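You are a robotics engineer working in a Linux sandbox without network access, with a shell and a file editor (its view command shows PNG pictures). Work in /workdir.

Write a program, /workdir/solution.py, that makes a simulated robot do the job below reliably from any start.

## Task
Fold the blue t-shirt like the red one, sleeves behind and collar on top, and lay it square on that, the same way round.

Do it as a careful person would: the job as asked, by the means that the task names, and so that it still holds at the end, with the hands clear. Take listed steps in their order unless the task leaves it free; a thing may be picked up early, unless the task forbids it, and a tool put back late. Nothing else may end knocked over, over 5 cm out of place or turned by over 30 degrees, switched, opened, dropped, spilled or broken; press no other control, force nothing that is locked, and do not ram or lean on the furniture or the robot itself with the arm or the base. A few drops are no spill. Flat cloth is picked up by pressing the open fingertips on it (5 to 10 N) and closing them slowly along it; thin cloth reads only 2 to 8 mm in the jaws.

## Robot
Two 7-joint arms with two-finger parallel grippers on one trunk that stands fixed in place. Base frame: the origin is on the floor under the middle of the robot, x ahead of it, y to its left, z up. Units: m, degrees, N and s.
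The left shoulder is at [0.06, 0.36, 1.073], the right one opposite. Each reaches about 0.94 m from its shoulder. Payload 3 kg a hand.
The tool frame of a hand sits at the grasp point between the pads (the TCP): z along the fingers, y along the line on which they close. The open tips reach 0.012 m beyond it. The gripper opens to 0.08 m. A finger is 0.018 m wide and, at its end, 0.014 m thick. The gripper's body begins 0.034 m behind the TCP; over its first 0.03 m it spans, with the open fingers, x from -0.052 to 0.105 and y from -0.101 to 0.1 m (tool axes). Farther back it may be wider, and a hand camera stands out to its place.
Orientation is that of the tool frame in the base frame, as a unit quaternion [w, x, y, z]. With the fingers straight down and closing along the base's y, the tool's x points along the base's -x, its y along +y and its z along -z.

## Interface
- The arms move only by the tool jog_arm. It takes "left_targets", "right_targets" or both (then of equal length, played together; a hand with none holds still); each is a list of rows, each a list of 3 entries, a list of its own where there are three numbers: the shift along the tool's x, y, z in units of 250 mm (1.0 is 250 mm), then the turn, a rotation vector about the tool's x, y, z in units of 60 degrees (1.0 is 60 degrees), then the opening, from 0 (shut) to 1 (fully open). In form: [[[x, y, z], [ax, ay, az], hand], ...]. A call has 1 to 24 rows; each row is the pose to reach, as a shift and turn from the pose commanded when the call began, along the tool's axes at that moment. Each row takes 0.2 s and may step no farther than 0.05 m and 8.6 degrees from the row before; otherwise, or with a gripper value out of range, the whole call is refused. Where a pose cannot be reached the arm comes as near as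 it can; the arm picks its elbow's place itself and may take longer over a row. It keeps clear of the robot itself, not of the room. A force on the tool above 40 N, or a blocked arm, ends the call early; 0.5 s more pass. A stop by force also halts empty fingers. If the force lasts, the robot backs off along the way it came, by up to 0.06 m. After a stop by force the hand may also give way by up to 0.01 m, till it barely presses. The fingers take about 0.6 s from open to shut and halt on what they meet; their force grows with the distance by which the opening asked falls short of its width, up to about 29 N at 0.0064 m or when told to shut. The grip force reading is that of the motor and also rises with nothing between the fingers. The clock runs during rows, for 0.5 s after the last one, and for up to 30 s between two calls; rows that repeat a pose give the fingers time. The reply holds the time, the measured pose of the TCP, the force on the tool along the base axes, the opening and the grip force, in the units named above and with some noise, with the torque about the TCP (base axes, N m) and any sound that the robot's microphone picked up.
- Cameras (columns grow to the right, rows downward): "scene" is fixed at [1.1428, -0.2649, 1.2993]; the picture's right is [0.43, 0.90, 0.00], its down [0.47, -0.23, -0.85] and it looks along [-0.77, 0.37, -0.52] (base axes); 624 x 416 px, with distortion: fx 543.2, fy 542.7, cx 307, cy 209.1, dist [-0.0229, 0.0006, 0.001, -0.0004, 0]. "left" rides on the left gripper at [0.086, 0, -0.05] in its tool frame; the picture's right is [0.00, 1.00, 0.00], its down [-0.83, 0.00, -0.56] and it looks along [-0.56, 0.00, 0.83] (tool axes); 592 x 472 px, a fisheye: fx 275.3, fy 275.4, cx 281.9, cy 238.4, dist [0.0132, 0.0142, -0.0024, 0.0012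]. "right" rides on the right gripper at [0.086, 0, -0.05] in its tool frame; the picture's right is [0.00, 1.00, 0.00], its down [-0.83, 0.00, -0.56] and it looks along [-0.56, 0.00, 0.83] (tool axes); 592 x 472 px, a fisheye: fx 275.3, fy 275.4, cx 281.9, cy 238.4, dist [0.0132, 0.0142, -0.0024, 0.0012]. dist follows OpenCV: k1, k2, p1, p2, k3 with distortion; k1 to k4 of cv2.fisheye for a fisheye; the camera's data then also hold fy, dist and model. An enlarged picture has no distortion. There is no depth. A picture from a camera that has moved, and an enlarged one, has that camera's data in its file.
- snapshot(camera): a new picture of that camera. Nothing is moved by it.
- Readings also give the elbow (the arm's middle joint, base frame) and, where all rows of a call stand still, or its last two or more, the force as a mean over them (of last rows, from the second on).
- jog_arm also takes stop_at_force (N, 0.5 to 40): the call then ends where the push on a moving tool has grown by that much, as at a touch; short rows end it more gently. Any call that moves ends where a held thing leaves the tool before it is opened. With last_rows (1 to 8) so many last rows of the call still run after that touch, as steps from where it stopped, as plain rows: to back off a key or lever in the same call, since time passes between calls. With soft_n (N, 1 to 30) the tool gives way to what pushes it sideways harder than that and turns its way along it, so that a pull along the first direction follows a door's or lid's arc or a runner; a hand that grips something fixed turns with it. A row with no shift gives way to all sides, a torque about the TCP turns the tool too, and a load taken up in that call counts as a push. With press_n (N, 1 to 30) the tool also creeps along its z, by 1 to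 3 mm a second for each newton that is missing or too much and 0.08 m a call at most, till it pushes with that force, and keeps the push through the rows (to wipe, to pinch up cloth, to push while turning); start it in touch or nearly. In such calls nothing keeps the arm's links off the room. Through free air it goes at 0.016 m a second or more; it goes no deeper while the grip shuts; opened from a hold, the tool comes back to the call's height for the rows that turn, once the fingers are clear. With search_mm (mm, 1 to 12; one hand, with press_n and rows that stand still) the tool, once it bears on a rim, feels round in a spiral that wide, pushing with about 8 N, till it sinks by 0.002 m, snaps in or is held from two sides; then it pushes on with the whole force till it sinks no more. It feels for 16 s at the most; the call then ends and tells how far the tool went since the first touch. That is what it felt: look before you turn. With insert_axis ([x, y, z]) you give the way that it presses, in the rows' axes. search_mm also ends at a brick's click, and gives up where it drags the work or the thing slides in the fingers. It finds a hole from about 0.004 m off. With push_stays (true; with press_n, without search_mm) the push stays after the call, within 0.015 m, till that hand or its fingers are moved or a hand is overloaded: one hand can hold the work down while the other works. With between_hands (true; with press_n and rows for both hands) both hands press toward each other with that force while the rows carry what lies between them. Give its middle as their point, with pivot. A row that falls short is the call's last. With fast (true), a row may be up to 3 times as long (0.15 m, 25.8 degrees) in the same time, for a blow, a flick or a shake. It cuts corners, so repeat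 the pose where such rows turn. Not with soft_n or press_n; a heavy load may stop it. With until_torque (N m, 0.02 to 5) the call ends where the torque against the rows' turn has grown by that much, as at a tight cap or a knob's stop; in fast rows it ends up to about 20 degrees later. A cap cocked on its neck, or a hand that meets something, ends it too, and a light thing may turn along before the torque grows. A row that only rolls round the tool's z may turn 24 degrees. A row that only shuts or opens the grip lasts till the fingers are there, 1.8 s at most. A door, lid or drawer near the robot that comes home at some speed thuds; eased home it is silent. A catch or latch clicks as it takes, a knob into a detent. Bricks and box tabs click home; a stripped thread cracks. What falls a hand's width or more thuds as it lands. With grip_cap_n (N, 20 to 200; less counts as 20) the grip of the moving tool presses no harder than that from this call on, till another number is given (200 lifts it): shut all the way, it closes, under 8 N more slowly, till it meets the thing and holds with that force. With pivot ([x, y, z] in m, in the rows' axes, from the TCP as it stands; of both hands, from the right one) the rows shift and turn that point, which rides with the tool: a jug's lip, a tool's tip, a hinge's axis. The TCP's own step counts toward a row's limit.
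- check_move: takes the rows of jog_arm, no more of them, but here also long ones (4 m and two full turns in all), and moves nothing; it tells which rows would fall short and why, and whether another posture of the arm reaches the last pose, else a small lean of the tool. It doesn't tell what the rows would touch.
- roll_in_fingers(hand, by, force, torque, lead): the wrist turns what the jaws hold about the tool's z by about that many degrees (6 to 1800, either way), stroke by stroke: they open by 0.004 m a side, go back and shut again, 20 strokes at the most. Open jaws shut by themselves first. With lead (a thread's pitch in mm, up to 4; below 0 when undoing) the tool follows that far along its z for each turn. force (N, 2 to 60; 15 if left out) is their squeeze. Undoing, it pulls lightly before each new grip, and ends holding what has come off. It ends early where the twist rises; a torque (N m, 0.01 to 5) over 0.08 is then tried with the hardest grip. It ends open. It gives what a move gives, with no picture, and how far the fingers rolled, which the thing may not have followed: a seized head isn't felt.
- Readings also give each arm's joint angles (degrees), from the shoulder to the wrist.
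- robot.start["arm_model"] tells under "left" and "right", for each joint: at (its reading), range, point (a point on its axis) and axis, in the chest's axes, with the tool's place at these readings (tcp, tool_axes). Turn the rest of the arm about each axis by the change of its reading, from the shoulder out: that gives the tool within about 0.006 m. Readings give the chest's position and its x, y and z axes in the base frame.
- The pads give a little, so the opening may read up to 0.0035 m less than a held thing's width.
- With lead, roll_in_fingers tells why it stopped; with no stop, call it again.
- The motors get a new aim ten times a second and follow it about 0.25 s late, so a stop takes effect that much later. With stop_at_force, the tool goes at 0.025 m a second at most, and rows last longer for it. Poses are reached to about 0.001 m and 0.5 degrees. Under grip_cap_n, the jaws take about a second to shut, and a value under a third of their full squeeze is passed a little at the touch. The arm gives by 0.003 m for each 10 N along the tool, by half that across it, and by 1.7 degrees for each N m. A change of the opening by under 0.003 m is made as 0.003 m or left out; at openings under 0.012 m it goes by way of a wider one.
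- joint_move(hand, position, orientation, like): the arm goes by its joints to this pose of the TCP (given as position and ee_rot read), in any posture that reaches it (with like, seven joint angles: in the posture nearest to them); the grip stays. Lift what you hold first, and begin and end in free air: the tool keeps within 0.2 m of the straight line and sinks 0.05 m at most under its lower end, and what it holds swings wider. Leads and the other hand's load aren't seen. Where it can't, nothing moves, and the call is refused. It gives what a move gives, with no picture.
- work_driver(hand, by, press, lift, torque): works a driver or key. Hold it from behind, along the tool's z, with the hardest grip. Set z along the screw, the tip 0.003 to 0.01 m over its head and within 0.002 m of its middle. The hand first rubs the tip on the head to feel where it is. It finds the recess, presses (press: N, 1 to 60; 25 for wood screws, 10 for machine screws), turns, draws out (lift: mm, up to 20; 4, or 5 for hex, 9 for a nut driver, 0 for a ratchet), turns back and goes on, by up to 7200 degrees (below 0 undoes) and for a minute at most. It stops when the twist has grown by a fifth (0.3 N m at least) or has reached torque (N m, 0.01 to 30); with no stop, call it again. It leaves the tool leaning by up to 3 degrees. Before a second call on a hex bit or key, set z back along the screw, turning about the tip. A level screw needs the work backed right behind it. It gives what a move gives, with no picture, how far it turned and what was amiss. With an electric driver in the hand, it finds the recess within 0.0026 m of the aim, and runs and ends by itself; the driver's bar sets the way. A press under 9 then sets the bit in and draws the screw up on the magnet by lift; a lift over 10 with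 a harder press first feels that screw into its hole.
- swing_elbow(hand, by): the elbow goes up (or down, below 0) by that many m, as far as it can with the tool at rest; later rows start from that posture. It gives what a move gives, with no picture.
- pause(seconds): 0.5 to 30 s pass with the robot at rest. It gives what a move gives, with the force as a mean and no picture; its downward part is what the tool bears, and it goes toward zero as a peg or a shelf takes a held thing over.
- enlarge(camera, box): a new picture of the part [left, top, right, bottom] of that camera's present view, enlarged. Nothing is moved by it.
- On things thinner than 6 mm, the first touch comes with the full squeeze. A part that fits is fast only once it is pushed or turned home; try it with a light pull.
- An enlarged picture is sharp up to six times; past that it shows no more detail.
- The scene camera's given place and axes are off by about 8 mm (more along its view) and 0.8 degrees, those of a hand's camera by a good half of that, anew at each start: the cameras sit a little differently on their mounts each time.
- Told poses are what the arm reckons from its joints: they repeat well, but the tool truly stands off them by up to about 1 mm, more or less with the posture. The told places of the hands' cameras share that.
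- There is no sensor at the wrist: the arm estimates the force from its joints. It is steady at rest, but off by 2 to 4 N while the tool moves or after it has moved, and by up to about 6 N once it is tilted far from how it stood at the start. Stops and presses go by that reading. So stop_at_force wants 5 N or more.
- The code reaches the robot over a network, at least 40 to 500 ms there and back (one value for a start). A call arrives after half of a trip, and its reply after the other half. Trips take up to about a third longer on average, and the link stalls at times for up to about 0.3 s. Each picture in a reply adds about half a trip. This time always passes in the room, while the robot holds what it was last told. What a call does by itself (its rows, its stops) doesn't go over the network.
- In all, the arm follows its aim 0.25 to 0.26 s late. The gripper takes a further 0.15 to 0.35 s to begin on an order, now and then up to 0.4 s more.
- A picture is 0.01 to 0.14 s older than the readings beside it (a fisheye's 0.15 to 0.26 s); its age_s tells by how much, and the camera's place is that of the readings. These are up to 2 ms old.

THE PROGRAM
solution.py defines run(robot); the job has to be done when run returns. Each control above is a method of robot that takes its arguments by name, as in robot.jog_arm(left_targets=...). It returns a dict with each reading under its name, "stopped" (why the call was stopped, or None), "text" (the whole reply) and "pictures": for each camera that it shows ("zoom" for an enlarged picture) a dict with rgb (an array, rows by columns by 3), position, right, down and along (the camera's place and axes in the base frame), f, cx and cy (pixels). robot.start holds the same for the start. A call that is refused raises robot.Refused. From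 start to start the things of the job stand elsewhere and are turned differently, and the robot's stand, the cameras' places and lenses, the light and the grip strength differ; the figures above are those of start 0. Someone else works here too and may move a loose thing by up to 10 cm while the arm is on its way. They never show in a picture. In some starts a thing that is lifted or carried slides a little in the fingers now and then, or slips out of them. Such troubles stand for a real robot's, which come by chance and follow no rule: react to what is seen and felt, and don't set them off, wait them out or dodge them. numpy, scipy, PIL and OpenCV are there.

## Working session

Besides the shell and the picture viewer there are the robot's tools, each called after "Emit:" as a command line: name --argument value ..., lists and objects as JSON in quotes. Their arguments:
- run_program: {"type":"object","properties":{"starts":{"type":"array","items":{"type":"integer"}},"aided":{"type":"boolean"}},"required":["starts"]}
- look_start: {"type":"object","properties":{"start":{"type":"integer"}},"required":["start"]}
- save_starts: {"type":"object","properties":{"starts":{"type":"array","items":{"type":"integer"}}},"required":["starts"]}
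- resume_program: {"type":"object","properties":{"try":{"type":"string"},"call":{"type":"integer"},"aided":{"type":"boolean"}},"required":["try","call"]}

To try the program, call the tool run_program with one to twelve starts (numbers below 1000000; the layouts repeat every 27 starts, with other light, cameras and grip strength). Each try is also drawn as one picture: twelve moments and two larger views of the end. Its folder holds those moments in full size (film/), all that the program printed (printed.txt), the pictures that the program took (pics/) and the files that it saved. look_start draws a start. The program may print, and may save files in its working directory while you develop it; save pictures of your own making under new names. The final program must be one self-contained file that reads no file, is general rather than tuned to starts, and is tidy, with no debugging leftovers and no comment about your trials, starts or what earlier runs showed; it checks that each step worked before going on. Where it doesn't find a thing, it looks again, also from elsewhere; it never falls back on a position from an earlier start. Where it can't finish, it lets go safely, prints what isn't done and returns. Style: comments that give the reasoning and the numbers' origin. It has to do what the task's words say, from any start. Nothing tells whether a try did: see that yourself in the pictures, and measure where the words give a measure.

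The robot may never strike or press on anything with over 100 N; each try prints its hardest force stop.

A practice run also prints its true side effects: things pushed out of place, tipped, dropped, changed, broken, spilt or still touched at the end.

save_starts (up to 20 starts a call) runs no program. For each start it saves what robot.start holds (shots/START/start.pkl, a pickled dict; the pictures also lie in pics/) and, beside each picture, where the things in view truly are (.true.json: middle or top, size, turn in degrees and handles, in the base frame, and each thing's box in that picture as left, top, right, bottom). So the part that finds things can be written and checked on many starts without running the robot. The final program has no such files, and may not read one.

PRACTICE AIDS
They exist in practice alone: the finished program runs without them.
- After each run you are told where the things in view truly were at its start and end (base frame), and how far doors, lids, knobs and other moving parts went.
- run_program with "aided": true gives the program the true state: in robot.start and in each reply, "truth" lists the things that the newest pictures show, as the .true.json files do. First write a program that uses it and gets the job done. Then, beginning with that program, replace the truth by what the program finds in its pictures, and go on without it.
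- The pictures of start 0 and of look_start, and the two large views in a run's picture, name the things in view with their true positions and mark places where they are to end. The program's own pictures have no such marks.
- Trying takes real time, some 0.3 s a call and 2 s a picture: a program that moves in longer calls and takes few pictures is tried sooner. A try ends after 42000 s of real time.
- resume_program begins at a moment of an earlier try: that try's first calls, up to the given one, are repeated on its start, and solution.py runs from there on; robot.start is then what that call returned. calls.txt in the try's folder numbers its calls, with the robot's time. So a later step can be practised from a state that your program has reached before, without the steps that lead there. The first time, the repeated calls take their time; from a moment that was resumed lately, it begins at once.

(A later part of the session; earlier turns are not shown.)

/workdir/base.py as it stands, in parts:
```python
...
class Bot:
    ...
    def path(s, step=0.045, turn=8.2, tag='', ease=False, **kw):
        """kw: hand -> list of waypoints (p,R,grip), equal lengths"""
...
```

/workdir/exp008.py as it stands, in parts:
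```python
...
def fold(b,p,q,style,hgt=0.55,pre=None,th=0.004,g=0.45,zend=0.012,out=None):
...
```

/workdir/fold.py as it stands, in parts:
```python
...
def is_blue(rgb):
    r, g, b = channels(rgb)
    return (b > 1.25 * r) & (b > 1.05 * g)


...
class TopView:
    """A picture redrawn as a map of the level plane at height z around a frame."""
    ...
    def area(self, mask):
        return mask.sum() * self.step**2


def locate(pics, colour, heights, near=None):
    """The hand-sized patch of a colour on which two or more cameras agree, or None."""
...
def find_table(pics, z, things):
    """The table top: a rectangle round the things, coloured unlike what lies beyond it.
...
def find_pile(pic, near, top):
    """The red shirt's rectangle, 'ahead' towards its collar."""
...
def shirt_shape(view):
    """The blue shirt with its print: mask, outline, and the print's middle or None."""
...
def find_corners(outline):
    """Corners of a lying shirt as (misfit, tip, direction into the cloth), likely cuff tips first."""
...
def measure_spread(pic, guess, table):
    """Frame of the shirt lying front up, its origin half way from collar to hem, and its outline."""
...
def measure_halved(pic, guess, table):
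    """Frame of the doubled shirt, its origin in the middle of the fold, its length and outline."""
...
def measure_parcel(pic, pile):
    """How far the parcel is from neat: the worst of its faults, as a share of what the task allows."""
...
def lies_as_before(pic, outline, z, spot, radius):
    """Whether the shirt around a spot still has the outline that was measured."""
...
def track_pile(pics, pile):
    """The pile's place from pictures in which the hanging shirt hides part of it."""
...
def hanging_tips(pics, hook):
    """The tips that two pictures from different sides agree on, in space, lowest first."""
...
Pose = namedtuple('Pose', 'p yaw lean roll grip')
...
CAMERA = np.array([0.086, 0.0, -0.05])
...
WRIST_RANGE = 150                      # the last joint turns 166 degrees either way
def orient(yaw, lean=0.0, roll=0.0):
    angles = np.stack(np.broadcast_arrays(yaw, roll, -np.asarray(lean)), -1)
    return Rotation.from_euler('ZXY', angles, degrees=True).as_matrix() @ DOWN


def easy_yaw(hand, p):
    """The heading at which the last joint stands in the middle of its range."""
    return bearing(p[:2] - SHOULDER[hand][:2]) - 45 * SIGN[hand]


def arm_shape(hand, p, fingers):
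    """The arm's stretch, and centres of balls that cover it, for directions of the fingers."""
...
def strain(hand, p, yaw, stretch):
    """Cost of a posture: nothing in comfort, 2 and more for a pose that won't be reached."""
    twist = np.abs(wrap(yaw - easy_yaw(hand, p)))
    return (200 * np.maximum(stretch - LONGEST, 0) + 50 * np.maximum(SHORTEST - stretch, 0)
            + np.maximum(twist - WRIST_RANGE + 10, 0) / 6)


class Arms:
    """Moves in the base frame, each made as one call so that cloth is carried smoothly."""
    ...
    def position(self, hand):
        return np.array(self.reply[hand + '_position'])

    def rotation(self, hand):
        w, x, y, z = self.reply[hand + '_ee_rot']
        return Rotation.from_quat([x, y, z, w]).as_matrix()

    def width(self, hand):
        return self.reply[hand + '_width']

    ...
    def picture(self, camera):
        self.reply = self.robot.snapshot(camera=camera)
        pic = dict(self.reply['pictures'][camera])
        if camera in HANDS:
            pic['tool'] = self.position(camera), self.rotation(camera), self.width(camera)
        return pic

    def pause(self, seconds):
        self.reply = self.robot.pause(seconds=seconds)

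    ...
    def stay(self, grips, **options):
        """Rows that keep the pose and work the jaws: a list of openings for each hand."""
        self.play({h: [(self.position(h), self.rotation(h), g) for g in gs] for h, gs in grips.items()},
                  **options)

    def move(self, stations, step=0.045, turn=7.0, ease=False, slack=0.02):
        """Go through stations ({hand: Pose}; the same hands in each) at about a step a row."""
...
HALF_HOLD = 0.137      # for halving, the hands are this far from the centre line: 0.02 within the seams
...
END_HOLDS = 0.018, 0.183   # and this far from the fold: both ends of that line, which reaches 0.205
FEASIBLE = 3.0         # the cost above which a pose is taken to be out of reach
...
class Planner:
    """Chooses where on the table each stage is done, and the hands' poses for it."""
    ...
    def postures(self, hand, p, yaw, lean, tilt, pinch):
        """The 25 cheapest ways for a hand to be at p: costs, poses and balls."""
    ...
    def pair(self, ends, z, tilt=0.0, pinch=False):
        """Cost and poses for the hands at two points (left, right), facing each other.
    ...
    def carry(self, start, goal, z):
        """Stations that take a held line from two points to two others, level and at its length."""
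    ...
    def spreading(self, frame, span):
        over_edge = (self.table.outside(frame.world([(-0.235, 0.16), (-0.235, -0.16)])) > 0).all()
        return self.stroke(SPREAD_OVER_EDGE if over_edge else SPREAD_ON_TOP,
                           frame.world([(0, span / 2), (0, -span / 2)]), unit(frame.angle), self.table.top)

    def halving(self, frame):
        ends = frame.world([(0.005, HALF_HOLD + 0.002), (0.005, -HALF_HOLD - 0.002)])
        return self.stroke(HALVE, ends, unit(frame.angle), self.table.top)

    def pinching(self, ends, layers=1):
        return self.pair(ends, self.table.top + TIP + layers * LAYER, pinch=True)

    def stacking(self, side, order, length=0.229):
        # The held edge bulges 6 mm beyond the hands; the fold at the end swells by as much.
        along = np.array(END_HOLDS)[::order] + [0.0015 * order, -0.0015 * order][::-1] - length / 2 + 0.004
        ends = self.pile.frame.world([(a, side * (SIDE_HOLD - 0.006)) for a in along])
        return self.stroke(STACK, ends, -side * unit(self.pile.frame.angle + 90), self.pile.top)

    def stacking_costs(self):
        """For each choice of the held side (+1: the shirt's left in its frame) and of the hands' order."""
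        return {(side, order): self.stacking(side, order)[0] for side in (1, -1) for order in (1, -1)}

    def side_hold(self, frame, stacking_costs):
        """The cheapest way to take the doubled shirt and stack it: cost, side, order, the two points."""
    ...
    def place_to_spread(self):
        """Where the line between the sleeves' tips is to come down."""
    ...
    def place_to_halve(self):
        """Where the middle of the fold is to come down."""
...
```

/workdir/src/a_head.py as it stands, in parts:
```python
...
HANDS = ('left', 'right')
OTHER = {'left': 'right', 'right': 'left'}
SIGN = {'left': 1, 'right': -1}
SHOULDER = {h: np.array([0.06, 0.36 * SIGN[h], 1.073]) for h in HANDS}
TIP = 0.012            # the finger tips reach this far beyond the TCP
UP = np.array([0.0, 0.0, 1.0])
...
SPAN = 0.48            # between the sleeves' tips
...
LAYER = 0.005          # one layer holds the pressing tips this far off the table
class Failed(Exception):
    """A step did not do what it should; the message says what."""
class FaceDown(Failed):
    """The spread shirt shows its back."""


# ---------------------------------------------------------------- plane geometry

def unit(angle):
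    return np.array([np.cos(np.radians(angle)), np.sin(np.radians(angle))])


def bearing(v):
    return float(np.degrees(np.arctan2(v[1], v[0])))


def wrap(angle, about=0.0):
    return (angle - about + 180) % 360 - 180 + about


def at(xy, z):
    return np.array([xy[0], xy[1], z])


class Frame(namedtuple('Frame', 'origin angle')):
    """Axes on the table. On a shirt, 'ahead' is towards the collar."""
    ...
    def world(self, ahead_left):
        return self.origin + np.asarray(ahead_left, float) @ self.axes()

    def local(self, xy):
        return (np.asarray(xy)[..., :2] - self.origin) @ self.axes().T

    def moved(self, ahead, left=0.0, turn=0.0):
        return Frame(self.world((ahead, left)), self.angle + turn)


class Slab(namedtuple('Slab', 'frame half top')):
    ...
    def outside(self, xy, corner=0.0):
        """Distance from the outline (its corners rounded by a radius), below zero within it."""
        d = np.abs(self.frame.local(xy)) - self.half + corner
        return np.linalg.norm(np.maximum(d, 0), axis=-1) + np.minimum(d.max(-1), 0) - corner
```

View /workdir/tmp/a.jpg

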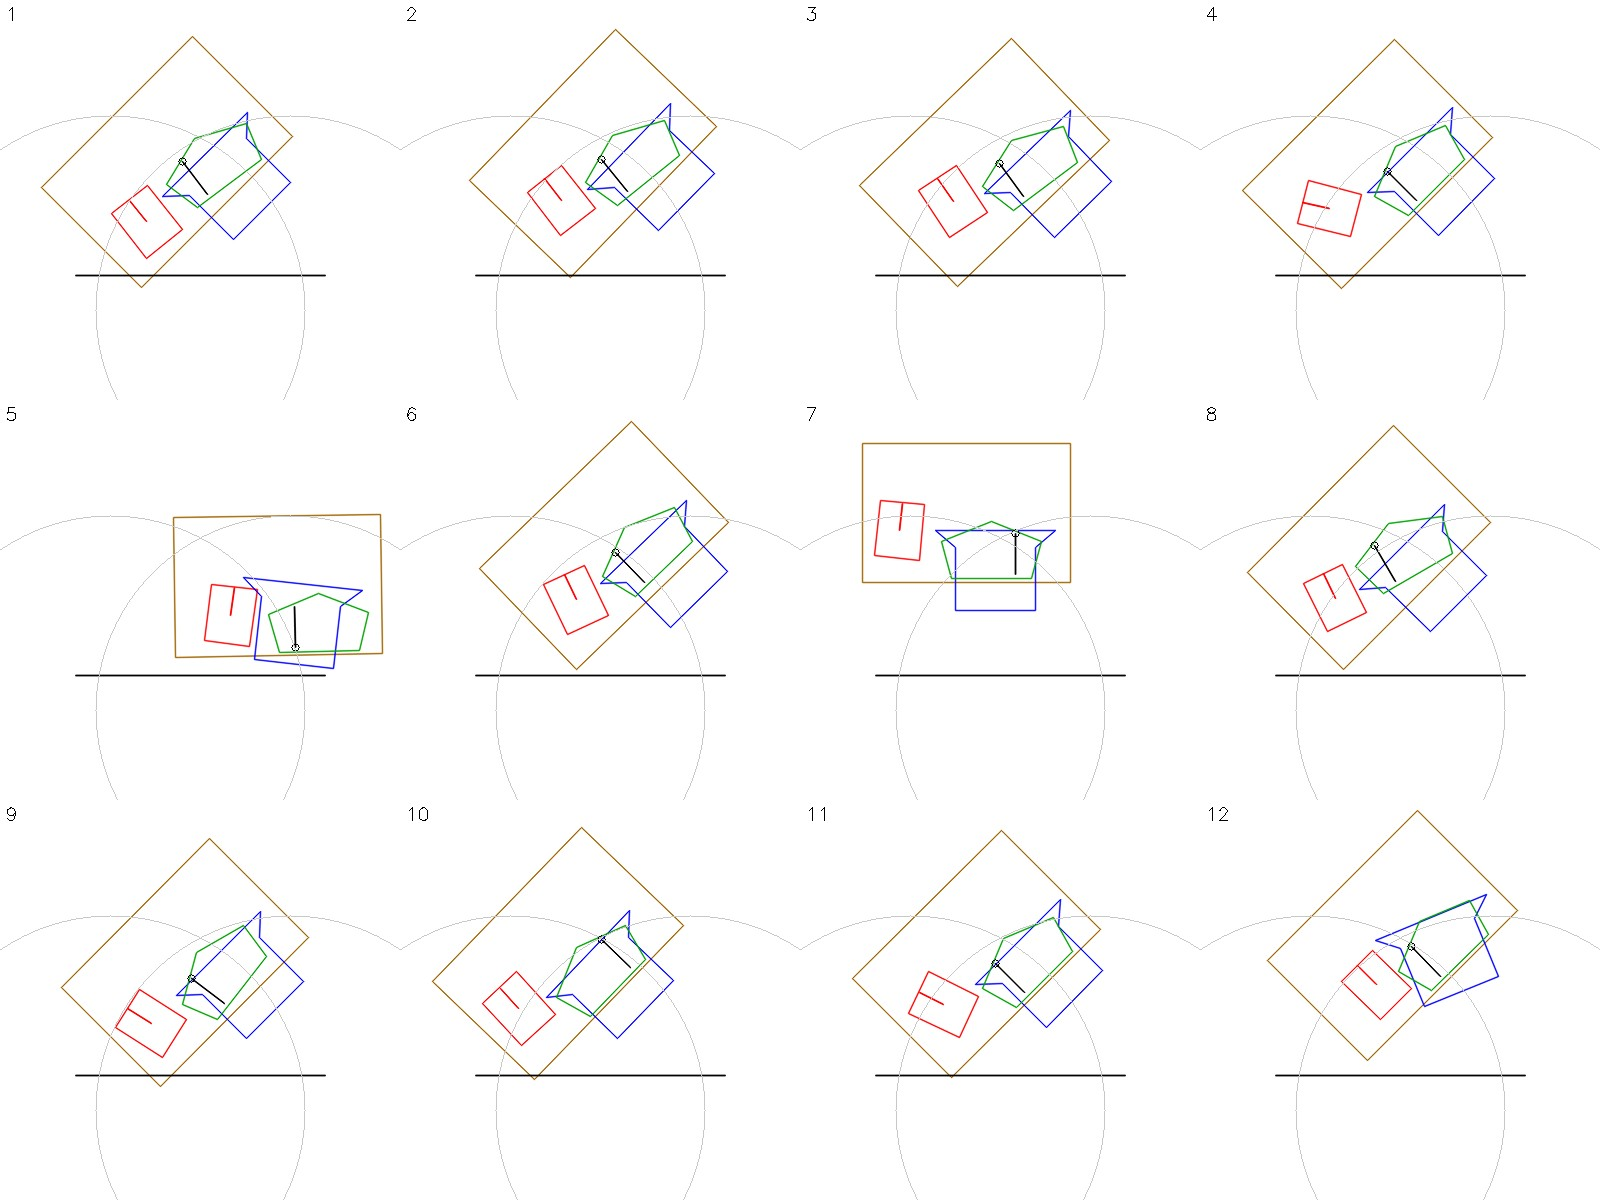

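```bash
cd /workdir && python3 - <<'E'
s=open('src/a_head.py').read()
s=s.replace('''    """The spread shirt shows its back."""
''','''    """The spread shirt shows its back."""


class Moved(Failed):
    """The shirt is no longer where it was seen; a new look is enough."""
''')
open('src/a_head.py','w').write(s)
s=open('src/d_plan.py').read()
s=s.replace('''        along = np.array(END_HOLDS)[::order] + [0.0015 * order, -0.0015 * order][::-1] - length / 2 + 0.004
''','''        along = (END_HOLDS + np.array([-0.0015, 0.0015]) - length / 2 + 0.004)[::order]
''')
open('src/d_plan.py','w').write(s)
E
cat > src/e_steps.py <<'E'

# ---------------------------------------------------------------- the job

HELD = 0.001           # empty jaws read 0, a single layer about 0.002
PRESS = 8              # N on the finger tips while they gather cloth


def shifted(station, offset=0.0, grip=None):
    return {h: q._replace(p=q.p + offset, grip=q.grip if grip is None else grip) for h, q in station.items()}


class Folder:
    def __init__(self, robot):
        self.arms = Arms(robot)
        self.level = None          # the table's height as far as it is known
        self.planner = None
        self.survey_pics = None
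        self.places = None         # where to spread and where to halve
        self.shirt = None          # where the shirt was last seen or put
        self.lay = None            # (frame, front up?) of its last lay, to tell its sleeves apart
        self.tries = 0

    # ------------------------------------------------------------ free moves and looks

    def rest(self, hand):
        """A place beside the work, near the hand's own shoulder."""
        return Pose(at(SHOULDER[hand][:2] + 0.37 * unit(35 * SIGN[hand]), self.level + 0.36), 0, 0, 0, 1.0)

    def travel(self, goal):
        """Empty hands go to their poses by way of a height that clears all that lies on the table."""
        arms, clear = self.arms, self.level + 0.17
        for attempt in range(3):
            rise, near = {}, {}
            for h, q in goal.items():
                now = arms.pose(h)
                rise[h] = now._replace(p=at(now.p, max(now.p[2], clear)))
                # Two hands finish turning while they are still well apart.
                apart = 0.05 * at(unit(bearing(q.p - goal[OTHER[h]].p)), 0) if len(goal) == 2 else 0
                low = q.p[2] < clear
                near[h] = q._replace(p=at(q.p, max(q.p[2], clear)) + low * apart)
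            try:
                return arms.move([rise, near, goal], step=0.08, turn=18)
            except Failed:
                if attempt == 2:
                    raise
                self.part_arms()

    def part_arms(self):
        """Take both arms back to their sides, elbows up."""
        for hand in sorted(HANDS, key=lambda h: -self.arms.position(h)[2]):
            now = self.arms.pose(hand)
            self.arms.move([{hand: now._replace(p=at(now.p, max(now.p[2], self.level + 0.17)))},
                            {hand: self.rest(hand)}], step=0.08, turn=18, slack=np.inf)
            self.arms.reply = self.arms.robot.swing_elbow(hand=hand, by=0.1)

    def viewpoint(self, hand, xy, height):
        """Cost and pose for a hand's camera to be over a spot, or as nearly as the arm allows."""
        ways = []
        now, inward = self.arms.pose(hand), SHOULDER[hand][:2] - xy
        for yaw in bearing(-inward) + np.arange(0, 360, 45):
            for back in np.arange(0, 0.3, 0.03):
                # Leaning back by 18 degrees, the camera sees as far before the fingers as behind itself.
                eye = at(xy + back * unit(bearing(inward)), self.level + height)
                lean = np.clip(-18 + np.degrees(np.arctan2((xy - eye[:2]) @ unit(yaw), height)), -35, 15)
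                rot = orient(yaw, lean)
                p = eye - rot @ CAMERA
                cost = strain(hand, p, yaw, arm_shape(hand, p, rot[:, 2])[0] + 0.01) + back / 0.1
                ways.append((cost + abs(wrap(yaw - now.yaw)) / 300 + abs(wrap(yaw - bearing(-inward))) / 300,
                             Pose(p, yaw, lean, 0, 1.0)))
        return min(ways, key=lambda way: way[0])

    def look(self, xy, height=0.42):
        """A picture from above a spot, by the hand that gets there best; the other stands aside."""
        views = {h: self.viewpoint(h, xy, height) for h in HANDS}
        hand = min(HANDS, key=lambda h: views[h][0] + np.linalg.norm(xy - SHOULDER[h][:2]))
        self.travel({hand: views[hand][1], OTHER[hand]: self.rest(OTHER[hand])})
        return self.arms.picture(hand)

    def search(self, colour, name, near=None):
        """Find a thing by its colour: from where the hands are, then from higher up on either side."""
        arms = self.arms
        heights = np.arange(0.6, 0.92, 0.01) if self.level is None else self.level + np.arange(-0.03, 0.09, 0.01)
        for side in (None, 0.0, -0.3, 0.3):
            if side is not None:
                high = {h: Pose(np.array([0.45, side + 0.22 * SIGN[h], 1.25]), 0, -15, 0, 1.0) for h in HANDS}
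                arms.move([high], step=0.08, turn=18, slack=np.inf)
            place = locate([arms.picture(c) for c in ('scene',) + HANDS], colour, heights, near)
            if place is not None:
                return place
        raise Failed(f'the {name} shirt was not found')

    def press(self, hands, force, calls):
        """Let the finger tips creep down till they bear on something."""
        for _ in range(calls):
            self.arms.stay({h: [self.arms.grip[h]] * 3 for h in hands}, press_n=force)
            if all(self.arms.reply[h + '_force'][2] > 0.6 * force for h in hands):
                return
        raise Failed('the fingers met nothing')

    def survey(self):
        """Find shirt, table and pile; the pile's height is felt."""
        arms = self.arms
        heap = self.search(is_blue, 'blue')
        self.level, self.shirt = heap[2] - 0.012, heap[:2]     # a heap's outline is about so high
        red = self.search(is_red, 'red', heap)
        middle, apart = (heap[:2] + red[:2]) / 2, 0.2 * unit(wrap(2 * bearing(red - heap), 180) / 2)
        self.travel({h: self.viewpoint(h, middle + SIGN[h] * apart, 0.52)[1] for h in HANDS})
        self.survey_pics = [arms.picture(h) for h in HANDS]
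        pile = find_pile(self.look(red[:2], 0.36), red, red[2] + 0.015)

        spot = pile.frame.origin
        hand = min(HANDS, key=lambda h: np.linalg.norm(spot - SHOULDER[h][:2]))
        over = Pose(at(spot, pile.top + TIP + 0.035), bearing(spot - SHOULDER[hand][:2]), 0, 0, 0.5)
        self.travel({hand: over, OTHER[hand]: self.rest(OTHER[hand])})
        self.press([hand], 7, 10)
        pile = pile._replace(top=arms.position(hand)[2] - TIP)
        self.planner = Planner(self.table_at(self.level, [heap[:2], spot]), pile)
        self.things = [heap[:2], spot]

    def table_at(self, z, things):
        table = find_table(self.survey_pics, z, things)
        return table._replace(half=table.half - 0.006)         # its rim shows too

    def look_at_pile(self):
        pile = self.planner.pile
        try:
            pile = find_pile(self.look(pile.frame.origin, 0.36), pile.frame.origin, pile.top)
        except Failed:
            red = self.search(is_red, 'red', pile.frame.origin)
            pile = find_pile(self.look(red[:2], 0.36), red, pile.top)
        self.planner.pile = pile

    # ------------------------------------------------------------ taking and leaving cloth

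    def take(self, station, opening, outline, radius, least=None, creep=0.007):
        """Pinch up lying cloth with one hand or both; 'least' gives the widths of a good hold."""
        arms, hands = self.arms, list(station)
        least = least or {h: HELD for h in hands}
        hover = shifted(station, 0.08 * UP, opening)
        self.travel(hover if len(hands) == 2 else {**hover, OTHER[hands[0]]: self.rest(OTHER[hands[0]])})
        if not all(lies_as_before(arms.picture(h), outline, self.level + LAYER, station[h].p[:2], radius)
                   for h in hands):
            raise Moved('the shirt has been moved')
        for attempt in range(3):
            arms.move([shifted({h: station[h] for h in hands}, creep * UP, opening)], step=0.03, slack=0.008)
            self.press(hands, PRESS + attempt, 8)
            arms.stay({h: [opening / 2, 0] for h in hands}, press_n=PRESS + attempt)
            hands = [h for h in hands if arms.width(h) < (least[h] if attempt < 2 else HELD)]
            if not hands:
                return
            arms.stay({h: [opening] for h in hands})
            arms.move([shifted({h: station[h] for h in hands}, 0.025 * UP, opening)])
        raise Failed('the fingers got no cloth')

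    def check_hold(self, hands=HANDS):
        for hand in hands:
            if self.arms.width(hand) < HELD:
                raise Failed(f'the {hand} hand has lost the shirt')

    def release(self, opening):
        """Open, draw the fingers straight back out of the cloth, and rise."""
        arms = self.arms
        arms.stay({h: [opening] for h in HANDS})
        out = {h: arms.pose(h)._replace(p=arms.position(h) - 0.05 * arms.rotation(h)[:, 2]) for h in HANDS}
        up = {h: q._replace(p=q.p + at(0.02 * unit(bearing(q.p - out[OTHER[h]].p)), 0.07)) for h, q in out.items()}
        arms.move([out, up], slack=np.inf)

    def carry_and_lay(self, stations):
        """Take the line that the hands hold up and over to a stroke's first station."""
        arms = self.arms
        ends, goal = (np.array([s[h].p[:2] for h in HANDS]) for s in ({h: arms.pose(h) for h in HANDS}, stations[0]))
        height = stations[0]['left'].p[2]
        lift = self.planner.pair(ends, self.level + 0.12)[1]
        arms.move([lift, *self.planner.carry(ends, goal, height + 0.01), stations[0]], ease=True)
        self.check_hold()

    def put_down(self):
        """After a mishap: set down whatever is held on a free part of the table, and clear the hands."""
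        arms = self.arms
        holding = [h for h in HANDS if arms.grip[h] == 0 and arms.width(h) >= HELD]
        if holding and self.places:
            spot = self.places[1].world((0.1, 0))
            middle = np.mean([arms.position(h) for h in holding], 0)
            now = {h: arms.pose(h) for h in holding}
            if middle[2] > self.level + 0.1:
                low = {h: q._replace(p=at(spot + (q.p - middle)[:2] / 2 * (len(now) - 1), self.level + 0.08),
                                     lean=0, roll=0) for h, q in now.items()}
                high = {h: q._replace(p=at(q.p, max(now[h].p[2], self.level + 0.4))) for h, q in low.items()}
                arms.move([high, low], slack=np.inf)
                self.shirt, self.lay = spot, None
        arms.stay({h: [max(arms.grip[h], 0.5)] for h in HANDS})
        self.part_arms()

    # ------------------------------------------------------------ 1. spreading

    def find_shirt(self):
        """The outline of the shirt, however it lies."""
        for attempt in range(3):
            view = TopView(self.look(self.shirt, 0.36 if self.tries == 1 else 0.48),
                           Frame(self.shirt, 0), self.level + LAYER, 0.4)
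            if view.area(is_blue(view.rgb)) < 0.01:
                self.shirt = self.search(is_blue, 'blue')[:2]
                continue
            outline = shirt_shape(view)[1]
            seen_from, self.shirt = self.shirt, outline.mean(0)
            if np.linalg.norm(self.shirt - seen_from) < 0.05 or attempt == 2:
                return outline
        raise Failed('the blue shirt was not found')

    def take_cuff(self):
        """Pinch the corner that is most like a sleeve's tip; returns the hand that has it."""
        outline = self.find_shirt()
        ways = []
        for misfit, tip, inward in find_corners(outline):
            spot = tip + 0.018 * unit(inward)
            floor = self.planner.pile.top if self.planner.pile.outside(spot) < 0 else self.level
            for hand in HANDS:
                # The shirt comes to lie front up if each hand has the sleeve of its own side.
                if self.lay:
                    wrong = (SIGN[hand] * self.lay[0].local(tip)[1] > 0) != self.lay[1]
                else:
                    wrong = hand == 'right'
                for turn in (0, 20, -20, 40, -40, 180):
                    cost, poses, _ = self.planner.postures(hand, at(spot, floor + TIP + LAYER), inward + turn, 0, 0, True)
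                    if cost[0] < FEASIBLE and self.planner.table.outside(spot, 0.08) < -0.01:
                        ways.append((misfit + cost[0] + 2 * wrong + abs(turn) / 90, hand, poses[0]))
        if not ways:
            raise Failed('no corner of the shirt is in reach')
        _, hand, pose = min(ways, key=lambda way: way[0])
        self.take({hand: pose}, 0.6, outline, 0.05, creep=0.01 if self.places else 0.025)
        if not self.places:                   # this first pinch tells the table's true height
            self.level = self.arms.position(hand)[2] - TIP - LAYER
        return hand

    def hang(self, holder, yaw):
        """Hold the shirt up, its lowest corner 0.18 over the table; returns the point that it hangs from."""
        arms = self.arms
        now = arms.pose(holder)
        hook = Pose(np.array([0.49, 0.1 * SIGN[holder], self.level + 0.69]), yaw, 0, 0, 0.0)
        straight_up = now._replace(p=at(now.p, max(now.p[2], self.level + 0.3)), yaw=now.yaw + wrap(yaw - now.yaw) / 3)
        arms.move([{holder: straight_up}, {holder: hook}], ease=True)
        self.check_hold([holder])
        return arms.position(holder)

    def side_pose(self, tip, heading, distance):
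        """A level hand, its camera below, that points at a tip from some distance."""
        return Pose(tip - at(distance * unit(heading), 0), heading, 88, 0, 1.0)

    def look_at_tips(self, taker, hook):
        pics = []
        for heading in (78, 115):             # 37 degrees apart: depth to about 0.01
            pose = self.side_pose(hook - 0.41 * UP, -SIGN[taker] * heading, 0.34)
            self.arms.move([{taker: pose}], step=0.07, turn=16, slack=0.06)
            pics.append(self.arms.picture(taker))
        return hanging_tips(pics, hook)

    def take_other_cuff(self, holder, hook):
        """Find the other sleeve's tip on the hanging shirt and take it in the air."""
        arms, taker, s = self.arms, OTHER[holder], SIGN[holder]
        turns = [45, -90, 135]                # to bring a hidden sleeve into view
        for attempt in range(6):
            tips = self.look_at_tips(taker, hook)
            # The far corner of the hem hangs lowest, 0.5 below the hand; the sleeve's tip about 0.03 higher.
            cuffs = [t for t in tips[1:] if -0.04 < np.linalg.norm(t - hook) - SPAN < 0.025]
            print('tips below the hand:', [(t - hook).round(3).tolist() for t in tips])
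            if cuffs:
                tip, outward = cuffs[0], s * bearing(cuffs[0] - tips[0])
                turn = wrap(-45 - outward) if abs(wrap(-45 - outward)) > 50 and attempt < 4 else 0
            elif turns:
                turn = turns.pop(0)
            elif tips:                        # no sleeve to be had: any far corner opens the shirt out
                tip, outward, turn = tips[0], -65, 0
            else:
                break
            if turn:
                now = arms.pose(holder)
                easy = easy_yaw(holder, now.p)
                yaw = easy + np.clip(wrap(now.yaw + s * turn - easy), 10 - WRIST_RANGE, WRIST_RANGE - 10)
                arms.move([{holder: now._replace(yaw=yaw)}], ease=True)
                arms.pause(2)
                continue
            # Coming from the sleeve's side, the fingers meet it before the hem.
            heading = s * np.clip(outward + 160, 85, 125)
            before, on = (self.side_pose(tip + 0.018 * UP, heading, d) for d in (0.12, -0.005))
            arms.move([{taker: before}])
            arms.move([{taker: on}], step=0.03, slack=0.01)
            arms.stay({taker: [0]})
            if arms.width(taker) >= HELD:
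                return
            arms.stay({taker: [1]})
            arms.move([{taker: before}])
        raise Failed('the second sleeve was not caught')

    def plan_places(self):
        self.planner = Planner(self.table_at(self.level, self.things), self.planner.pile)
        (_, spread), (_, halve) = self.planner.place_to_spread(), self.planner.place_to_halve()
        self.places = spread, halve

    def spread(self):
        """From a heap to the shirt lying front up. Returns where its middle should be."""
        arms = self.arms
        self.tries += 1
        holder = self.take_cuff()
        hook = self.hang(holder, -75 * SIGN[holder])
        if self.places:
            arms.pause(2)                     # for the swinging to die down
        else:
            self.plan_places()
        self.take_other_cuff(holder, hook)

        # The shirt's weight keeps it taut between the hands, so their distance is the span to keep.
        start = {h: arms.pose(h) for h in HANDS}
        line = start['left'].p - start['right'].p
        span = np.linalg.norm(line) - 0.012
        frame = self.places[0]
        stations = self.planner.spreading(frame, span)[1]
        goal, swing = stations[0], []
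        for f in (0.25, 0.5, 0.75):           # the line swings level about its middle
            middle = sum((1 - f) * start[h].p + f * goal[h].p for h in HANDS) / 2
            half = (1 - f) * line + f * (goal['left'].p - goal['right'].p)
            half *= (span - 0.015) / 2 / np.linalg.norm(half)
            swing.append({h: Pose(middle + SIGN[h] * half, a.yaw + f * wrap(b.yaw - a.yaw),
                                  a.lean + f * (b.lean - a.lean), a.roll + f * (b.roll - a.roll), 0.0)
                          for h, a, b in ((h, start[h], goal[h]) for h in HANDS)})
        arms.move(swing + [goal], ease=True)
        self.check_hold()
        arms.move(stations[1:], slack=0.03)
        self.check_hold()
        self.release(0.5)
        self.shirt, self.lay = frame.world((-0.1, 0)), (frame, True)
        return frame.moved(-0.1)

    # ------------------------------------------------------------ 2. halving

    def halve(self, guess):
        """From the spread shirt to the doubled one. Returns where its middle should be."""
        planner = self.planner
        try:
            frame, outline = measure_spread(self.look(guess.origin), guess, planner.table)
        except FaceDown:
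            self.lay = guess, False
            raise
        cost, station = planner.pinching(frame.world([(0, HALF_HOLD), (0, -HALF_HOLD)]))
        if cost > FEASIBLE:
            raise Failed('the middle of the spread shirt is out of reach')
        self.take(station, 0.5, outline, 0.2)
        frame = self.places[1]
        stations = planner.halving(frame)[1]
        self.carry_and_lay(stations)
        self.arms.pause(1)
        self.arms.move(stations[1:], step=0.03)
        self.release(0.3)
        self.shirt, self.lay = frame.world((0.11, 0)), (frame, True)
        return frame.moved(0.11)

    # ------------------------------------------------------------ 3. stacking

    def stack(self, guess):
        """From the doubled shirt to the parcel on the pile."""
        arms, planner = self.arms, self.planner
        self.look_at_pile()
        frame, length, outline = measure_halved(self.look(guess.origin), guess, planner.table)
        _, side, order, ends = planner.side_hold(frame, planner.stacking_costs())
        cost, station = planner.pinching(ends, 2)
        if cost > FEASIBLE:
            raise Failed('the side of the doubled shirt is out of reach')
        # Both halves have to be in the jaws: together they read 0.0045 and more.
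        self.take(station, 0.65, outline, 0.2, least={h: 0.0042 for h in HANDS})
        self.carry_and_lay(planner.stacking(side, order, length)[1])
        planner.pile = track_pile([arms.picture(h) for h in HANDS], planner.pile)
        stations = planner.stacking(side, order, length)[1]
        arms.move(stations[:4], step=0.03)
        arms.move(stations[4:], step=0.03)
        self.release(0.35)
        self.shirt, self.lay = planner.pile.frame.origin, None
        if measure_parcel(self.look(self.shirt), planner.pile) > 1:
            raise Failed('the parcel is not neat')


def run(robot):
    folder = Folder(robot)
    try:
        folder.survey()
    except Failed as trouble:
        print(f'Not done, the shirt is untouched: {trouble}.')
        return
    steps = [lambda _: folder.spread(), folder.halve, folder.stack]
    stage, place = 0, None
    for mishap in range(1):
        try:
            while stage < len(steps):
                place = steps[stage](place)
                stage += 1
            print('The blue shirt lies folded on the red one.')
            return
        except Failed as trouble:
            print(f'{trouble}; trying again')
            stage = stage if isinstance(trouble, Moved) else 0
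            folder.put_down()
E
cat > wrap.py <<'E'
"""dev wrapper: logs calls and truth"""
import sys, os, time, traceback, pickle, glob, types, numpy as np
class Spy:
    def __init__(s, robot): s._r=robot; s.start=robot.start; s.Refused=robot.Refused; s.t0=time.time(); s.n=0; s.log=[]
    def __getattr__(s,name):
        f=getattr(s._r,name)
        def call(**kw):
            r=f(**kw); s.n+=1
            st=[x.name for x in traceback.extract_stack()[:-1] if x.filename=='fold'][1:]
            st='>'.join(x for x in st if x[0]!='<' and x not in('play',))
            if name=='snapshot':
                t=[t for t in r.get('truth',[]) if 'blue' in t['name']]
                fn=sorted(glob.glob('pics/*.png'))[-1]
                print(f'   {s.n} {fn} {st}',*( [t[0]['own_corners'],t[0]['neck'],t[0]['lies_open'],t[0]['top_z']] if t else []))
                s.log.append((fn,st,{k:v for k,v in r.items() if k!='pictures'}))
                pickle.dump(s.log,open('snaps.pkl','wb'))
            else:
                n=len(kw.get('left_targets') or kw.get('right_targets') or [])
                extra=[l for l in r['text'].split('\n') if ':' not in l or 'short' in l]
                print(f"{s.n} [{time.time()-s.t0:.0f}] t={r['t']} {st} n{n}{'F' if kw.get('fast') else ''}",*[f"{h[0]}{np.round(r[h+'_position'],3).tolist()} F{r[h+'_force'][2]} w{r[h+'_width']} e{np.round(r[h+'_elbow'],2).tolist()}" for h in ('left','right')],('!! '+str(r['stopped'])) if r['stopped'] else '',*['!! '+e for e in extra if e.strip()])
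            return r
        return call
def main(robot, source, hook=None):
    sys.stdout=open('log.txt','w',buffering=1)
    open('fold_used.py','w').write(source)
    F=types.ModuleType('fold'); sys.modules['fold']=F
    try:
        exec(compile(source,'fold','exec'),F.__dict__)
        k=int(os.getcwd().split('start')[-1].split('_')[0]); init=F.Folder.__init__
        def keep(self,r): init(self,r); F.me=self
        F.Folder.__init__=keep
        spy=Spy(robot)
        if not (hook and hook(F,spy,k)): F.run(spy)
    except Exception: print(traceback.format_exc())
    try: pickle.dump({a:b for a,b in F.me.__dict__.items() if a not in('arms','survey_pics')},open('state.pkl','wb'))
    except Exception as e: print(e)
    sys.stdout=sys.__stdout__
E
cat > solution.py <<'E'
import sys
sys.path.insert(0,'/workdir')
import wrap
def hook(F,robot,k):
    f=F.Folder(robot); f.survey(); f.tries=1
    print('table',f.planner.table,'pile',f.planner.pile,'level',f.level)
    o=f.find_shirt(); print([(round(m,1),t.round(3),round(a)) for m,t,a in F.find_corners(o)[:2]])
    f.look_at_pile(); print(f.planner.pile)
    return True
def run(robot): wrap.main(robot,open('/workdir/fold.py').read(),hook)
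E
python3 -c "import dev" && wc -l fold.py
```

```text
1190 fold.py
```

Emit:
run_program --starts '[40,41,42,43,44,45,46,47,48,49,50,51]' --aided true

```text
start 40: the program ran to its end; ended at 1 s after 2 calls; force stops 0; side effects: none; picture: runs/014_start40/film.png
truly, at the start (base frame, m): blue t-shirt middle [0.683, 0.032, 0.752], its own corners (two of the hem, then the upper outer ends) [[0.669, -0.021, 0.733], [0.681, 0.039, 0.732], [0.752, 0.019, 0.731], [0.566, 0.071, 0.732]], the middle of its top edge [0.685, 0.09, 0.732], 22% lying open; folded red t-shirt middle [0.468, 0.246, 0.761], turned -36.0 degrees; folded white t-shirt middle [0.468, 0.257, 0.74], turned -37.0 degrees
truly, at the end (base frame, m): blue t-shirt middle [0.683, 0.032, 0.752], its own corners (two of the hem, then the upper outer ends) [[0.669, -0.021, 0.733], [0.681, 0.039, 0.732], [0.752, 0.019, 0.731], [0.566, 0.071, 0.732]], the middle of its top edge [0.685, 0.09, 0.732], 22% lying open; folded red t-shirt middle [0.468, 0.246, 0.761], turned -36.0 degrees; folded white t-shirt middle [0.468, 0.257, 0.74], turned -37.0 degrees

start 41: the program ran to its end; ended at 1 s after 2 calls; force stops 0; side effects: none; picture: runs/014_start41/film.png
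truly, at the start (base frame, m): blue t-shirt middle [0.673, -0.081, 0.752], its own corners (two of the hem, then the upper outer ends) [[0.66, -0.135, 0.733], [0.67, -0.074, 0.732], [0.742, -0.093, 0.731], [0.554, -0.047, 0.732]], the middle of its top edge [0.672, -0.023, 0.732], 22% lying open; folded red t-shirt middle [0.442, 0.159, 0.761], turned -20.0 degrees; folded white t-shirt middle [0.446, 0.163, 0.74], turned -22.0 degrees
truly, at the end (base frame, m): blue t-shirt middle [0.673, -0.081, 0.752], its own corners (two of the hem, then the upper outer ends) [[0.66, -0.135, 0.733], [0.67, -0.074, 0.732], [0.742, -0.093, 0.731], [0.554, -0.047, 0.732]], the middle of its top edge [0.672, -0.023, 0.732], 22% lying open; folded red t-shirt middle [0.442, 0.159, 0.761], turned -20.0 degrees; folded white t-shirt middle [0.446, 0.163, 0.74], turned -22.0 degrees

start 42: the program ran to its end; ended at 2 s after 2 calls; force stops 0; side effects: none; picture: runs/014_start42/film.png
truly, at the start (base frame, m): blue t-shirt middle [0.479, -0.429, 0.752], its own corners (two of the hem, then the upper outer ends) [[0.428, -0.45, 0.733], [0.484, -0.423, 0.732], [0.51, -0.492, 0.731], [0.44, -0.312, 0.732]], the middle of its top edge [0.527, -0.396, 0.732], 22% lying open; folded red t-shirt middle [0.494, -0.092, 0.761], turned -93.0 degrees; folded white t-shirt middle [0.501, -0.094, 0.74], turned -94.0 degrees
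truly, at the end (base frame, m): blue t-shirt middle [0.479, -0.429, 0.752], its own corners (two of the hem, then the upper outer ends) [[0.428, -0.45, 0.733], [0.484, -0.423, 0.732], [0.51, -0.492, 0.731], [0.44, -0.312, 0.732]], the middle of its top edge [0.527, -0.396, 0.732], 22% lying open; folded red t-shirt middle [0.494, -0.092, 0.761], turned -93.0 degrees; folded white t-shirt middle [0.501, -0.094, 0.74], turned -94.0 degrees

start 43: the program ran to its end; ended at 1 s after 2 calls; force stops 0; side effects: none; picture: runs/014_start43/film.png
truly, at the start (base frame, m): blue t-shirt middle [0.645, -0.087, 0.752], its own corners (two of the hem, then the upper outer ends) [[0.615, -0.134, 0.733], [0.645, -0.08, 0.732], [0.706, -0.121, 0.731], [0.546, -0.014, 0.731]], the middle of its top edge [0.664, -0.033, 0.732], 22% lying open; folded red t-shirt middle [0.496, 0.188, 0.761], turned -42.0 degrees; folded white t-shirt middle [0.501, 0.197, 0.74], turned -43.0 degrees
truly, at the end (base frame, m): blue t-shirt middle [0.645, -0.087, 0.752], its own corners (two of the hem, then the upper outer ends) [[0.615, -0.134, 0.733], [0.645, -0.08, 0.732], [0.706, -0.121, 0.731], [0.546, -0.014, 0.731]], the middle of its top edge [0.664, -0.033, 0.732], 22% lying open; folded red t-shirt middle [0.496, 0.188, 0.761], turned -42.0 degrees; folded white t-shirt middle [0.501, 0.197, 0.74], turned -43.0 degrees

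start 44: the program ran to its end; ended at 1 s after 2 calls; force stops 0; side effects: none; picture: runs/014_start44/film.png
truly, at the start (base frame, m): blue t-shirt middle [0.629, 0.071, 0.752], its own corners (two of the hem, then the upper outer ends) [[0.602, 0.023, 0.733], [0.629, 0.078, 0.732], [0.692, 0.041, 0.731], [0.525, 0.137, 0.732]], the middle of its top edge [0.645, 0.127, 0.732], 22% lying open; folded red t-shirt middle [0.461, 0.3, 0.761], turned -25.0 degrees; folded white t-shirt middle [0.463, 0.307, 0.74], turned -26.0 degrees
truly, at the end (base frame, m): blue t-shirt middle [0.629, 0.071, 0.752], its own corners (two of the hem, then the upper outer ends) [[0.602, 0.023, 0.733], [0.629, 0.078, 0.732], [0.692, 0.041, 0.731], [0.525, 0.137, 0.732]], the middle of its top edge [0.645, 0.127, 0.732], 22% lying open; folded red t-shirt middle [0.461, 0.3, 0.761], turned -25.0 degrees; folded white t-shirt middle [0.463, 0.307, 0.74], turned -26.0 degrees

start 45: the program ran to its end; ended at 1 s after 2 calls; force stops 0; side effects: none; picture: runs/014_start45/film.png
truly, at the start (base frame, m): blue t-shirt middle [0.683, -0.067, 0.752], its own corners (two of the hem, then the upper outer ends) [[0.68, -0.122, 0.733], [0.68, -0.061, 0.732], [0.753, -0.067, 0.731], [0.561, -0.052, 0.732]], the middle of its top edge [0.673, -0.01, 0.732], 22% lying open; folded red t-shirt middle [0.482, 0.248, 0.761], turned -42.0 degrees; folded white t-shirt middle [0.486, 0.256, 0.74], turned -44.0 degrees
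truly, at the end (base frame, m): blue t-shirt middle [0.683, -0.067, 0.752], its own corners (two of the hem, then the upper outer ends) [[0.68, -0.122, 0.733], [0.68, -0.061, 0.732], [0.753, -0.067, 0.731], [0.561, -0.052, 0.732]], the middle of its top edge [0.673, -0.01, 0.732], 22% lying open; folded red t-shirt middle [0.482, 0.248, 0.761], turned -42.0 degrees; folded white t-shirt middle [0.486, 0.256, 0.74], turned -44.0 degrees

start 46: the program ran to its end; ended at 1 s after 2 calls; force stops 0; side effects: none; picture: runs/014_start46/film.png
truly, at the start (base frame, m): blue t-shirt middle [0.421, -0.431, 0.752], its own corners (two of the hem, then the upper outer ends) [[0.367, -0.444, 0.733], [0.426, -0.426, 0.732], [0.44, -0.499, 0.731], [0.401, -0.31, 0.732]], the middle of its top edge [0.473, -0.406, 0.732], 22% lying open; folded red t-shirt middle [0.542, -0.147, 0.761], turned -82.0 degrees; folded white t-shirt middle [0.55, -0.139, 0.74], turned -83.0 degrees
truly, at the end (base frame, m): blue t-shirt middle [0.421, -0.431, 0.752], its own corners (two of the hem, then the upper outer ends) [[0.367, -0.444, 0.733], [0.426, -0.426, 0.732], [0.44, -0.499, 0.731], [0.401, -0.31, 0.732]], the middle of its top edge [0.473, -0.406, 0.732], 22% lying open; folded red t-shirt middle [0.542, -0.147, 0.761], turned -82.0 degrees; folded white t-shirt middle [0.55, -0.139, 0.74], turned -83.0 degrees

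start 47: the program ran to its end; ended at 1 s after 2 calls; force stops 0; side effects: none; picture: runs/014_start47/film.png
truly, at the start (base frame, m): blue t-shirt middle [0.658, 0.077, 0.752], its own corners (two of the hem, then the upper outer ends) [[0.619, 0.037, 0.733], [0.66, 0.083, 0.732], [0.71, 0.03, 0.731], [0.577, 0.169, 0.732]], the middle of its top edge [0.689, 0.125, 0.732], 22% lying open; folded red t-shirt middle [0.516, 0.403, 0.761], turned -54.0 degrees; folded white t-shirt middle [0.525, 0.403, 0.74], turned -55.0 degrees
truly, at the end (base frame, m): blue t-shirt middle [0.658, 0.077, 0.752], its own corners (two of the hem, then the upper outer ends) [[0.619, 0.037, 0.733], [0.66, 0.083, 0.732], [0.71, 0.03, 0.731], [0.577, 0.169, 0.732]], the middle of its top edge [0.689, 0.125, 0.732], 22% lying open; folded red t-shirt middle [0.516, 0.403, 0.761], turned -54.0 degrees; folded white t-shirt middle [0.525, 0.403, 0.74], turned -55.0 degrees

start 48: the program ran to its end; ended at 2 s after 2 calls; force stops 0; side effects: none; picture: runs/014_start48/film.png
truly, at the start (base frame, m): blue t-shirt middle [0.623, -0.1, 0.752], its own corners (two of the hem, then the upper outer ends) [[0.602, -0.151, 0.733], [0.622, -0.093, 0.732], [0.689, -0.123, 0.731], [0.513, -0.044, 0.732]], the middle of its top edge [0.634, -0.043, 0.732], 22% lying open; folded red t-shirt middle [0.488, 0.189, 0.761], turned -38.0 degrees; folded white t-shirt middle [0.49, 0.2, 0.74], turned -39.0 degrees
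truly, at the end (base frame, m): blue t-shirt middle [0.623, -0.1, 0.752], its own corners (two of the hem, then the upper outer ends) [[0.602, -0.151, 0.733], [0.622, -0.093, 0.732], [0.689, -0.123, 0.731], [0.513, -0.044, 0.732]], the middle of its top edge [0.634, -0.043, 0.732], 22% lying open; folded red t-shirt middle [0.488, 0.189, 0.761], turned -38.0 degrees; folded white t-shirt middle [0.49, 0.2, 0.74], turned -39.0 degrees

start 49: the program ran to its end; ended at 1 s after 2 calls; force stops 0; side effects: none; picture: runs/014_start49/film.png
truly, at the start (base frame, m): blue t-shirt middle [0.659, -0.005, 0.752], its own corners (two of the hem, then the upper outer ends) [[0.631, -0.052, 0.733], [0.659, 0.002, 0.732], [0.721, -0.037, 0.731], [0.558, 0.065, 0.732]], the middle of its top edge [0.677, 0.05, 0.732], 22% lying open; folded red t-shirt middle [0.524, 0.224, 0.761], turned -26.0 degrees; folded white t-shirt middle [0.526, 0.232, 0.74], turned -27.0 degrees
truly, at the end (base frame, m): blue t-shirt middle [0.659, -0.005, 0.752], its own corners (two of the hem, then the upper outer ends) [[0.631, -0.052, 0.733], [0.659, 0.002, 0.732], [0.721, -0.037, 0.731], [0.558, 0.065, 0.732]], the middle of its top edge [0.677, 0.05, 0.732], 22% lying open; folded red t-shirt middle [0.524, 0.224, 0.761], turned -26.0 degrees; folded white t-shirt middle [0.526, 0.232, 0.74], turned -27.0 degrees

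start 50: the program ran to its end; ended at 2 s after 2 calls; force stops 0; side effects: none; picture: runs/014_start50/film.png
truly, at the start (base frame, m): blue t-shirt middle [0.623, -0.079, 0.752], its own corners (two of the hem, then the upper outer ends) [[0.605, -0.131, 0.733], [0.622, -0.072, 0.732], [0.691, -0.097, 0.731], [0.509, -0.032, 0.732]], the middle of its top edge [0.629, -0.021, 0.732], 22% lying open; folded red t-shirt middle [0.443, 0.183, 0.761], turned -31.0 degrees; folded white t-shirt middle [0.443, 0.194, 0.74], turned -32.0 degrees
truly, at the end (base frame, m): blue t-shirt middle [0.623, -0.079, 0.752], its own corners (two of the hem, then the upper outer ends) [[0.605, -0.131, 0.733], [0.622, -0.072, 0.732], [0.691, -0.097, 0.731], [0.509, -0.032, 0.732]], the middle of its top edge [0.629, -0.021, 0.732], 22% lying open; folded red t-shirt middle [0.443, 0.183, 0.761], turned -31.0 degrees; folded white t-shirt middle [0.443, 0.194, 0.74], turned -32.0 degrees

start 51: the program ran to its end; ended at 1 s after 2 calls; force stops 0; side effects: none; picture: runs/014_start51/film.png
truly, at the start (base frame, m): blue t-shirt middle [0.647, 0.007, 0.752], its own corners (two of the hem, then the upper outer ends) [[0.62, -0.042, 0.733], [0.647, 0.014, 0.732], [0.71, -0.023, 0.731], [0.543, 0.073, 0.732]], the middle of its top edge [0.662, 0.063, 0.732], 22% lying open; folded red t-shirt middle [0.517, 0.221, 0.761], turned -41.0 degrees; folded white t-shirt middle [0.52, 0.23, 0.74], turned -42.0 degrees
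truly, at the end (base frame, m): blue t-shirt middle [0.647, 0.007, 0.752], its own corners (two of the hem, then the upper outer ends) [[0.62, -0.042, 0.733], [0.647, 0.014, 0.732], [0.71, -0.023, 0.731], [0.543, 0.073, 0.732]], the middle of its top edge [0.662, 0.063, 0.732], 22% lying open; folded red t-shirt middle [0.517, 0.221, 0.761], turned -41.0 degrees; folded white t-shirt middle [0.52, 0.23, 0.74], turned -42.0 degrees
```

```bash
cd /workdir; cat runs/014_start40/log.txt; wc -l src/*.py; head -30 fold.py | tail -12
```

```text
   1 pics/001_scene.png search>picture [[0.669, -0.021, 0.733], [0.681, 0.039, 0.732], [0.752, 0.019, 0.731], [0.566, 0.071, 0.732]] [0.685, 0.09, 0.732] 0.22 0.795
   2 pics/002_left.png search>picture [[0.669, -0.021, 0.733], [0.681, 0.039, 0.732], [0.752, 0.019, 0.731], [0.566, 0.071, 0.732]] [0.685, 0.09, 0.732] 0.22 0.795
Traceback (most recent call last):
  File "/workdir/wrap.py", line 33, in main
    if not (hook and hook(F,spy,k)): F.run(spy)
                     ~~~~^^^^^^^^^
  File "solution.py", line 5, in hook
    f=F.Folder(robot); f.survey(); f.tries=1
                       ~~~~~~~~^^
  File "fold", line 894, in survey
  File "fold", line 878, in search
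  File "fold", line 555, in picture
  File "fold", line 538, in position
KeyError: 'left_position'

   92 src/a_head.py
  389 src/b_vision.py
  128 src/c_arms.py
  182 src/d_plan.py
  399 src/e_steps.py
 1190 total
from scipy.signal import find_peaks
from scipy.spatial.transform import Rotation

HANDS = ('left', 'right')
OTHER = {'left': 'right', 'right': 'left'}
SIGN = {'left': 1, 'right': -1}
SHOULDER = {h: np.array([0.06, 0.36 * SIGN[h], 1.073]) for h in HANDS}
TIP = 0.012            # the finger tips reach this far beyond the TCP
UP = np.array([0.0, 0.0, 1.0])

# The shirt, measured lying flat.
BODY = 0.315           # width
```

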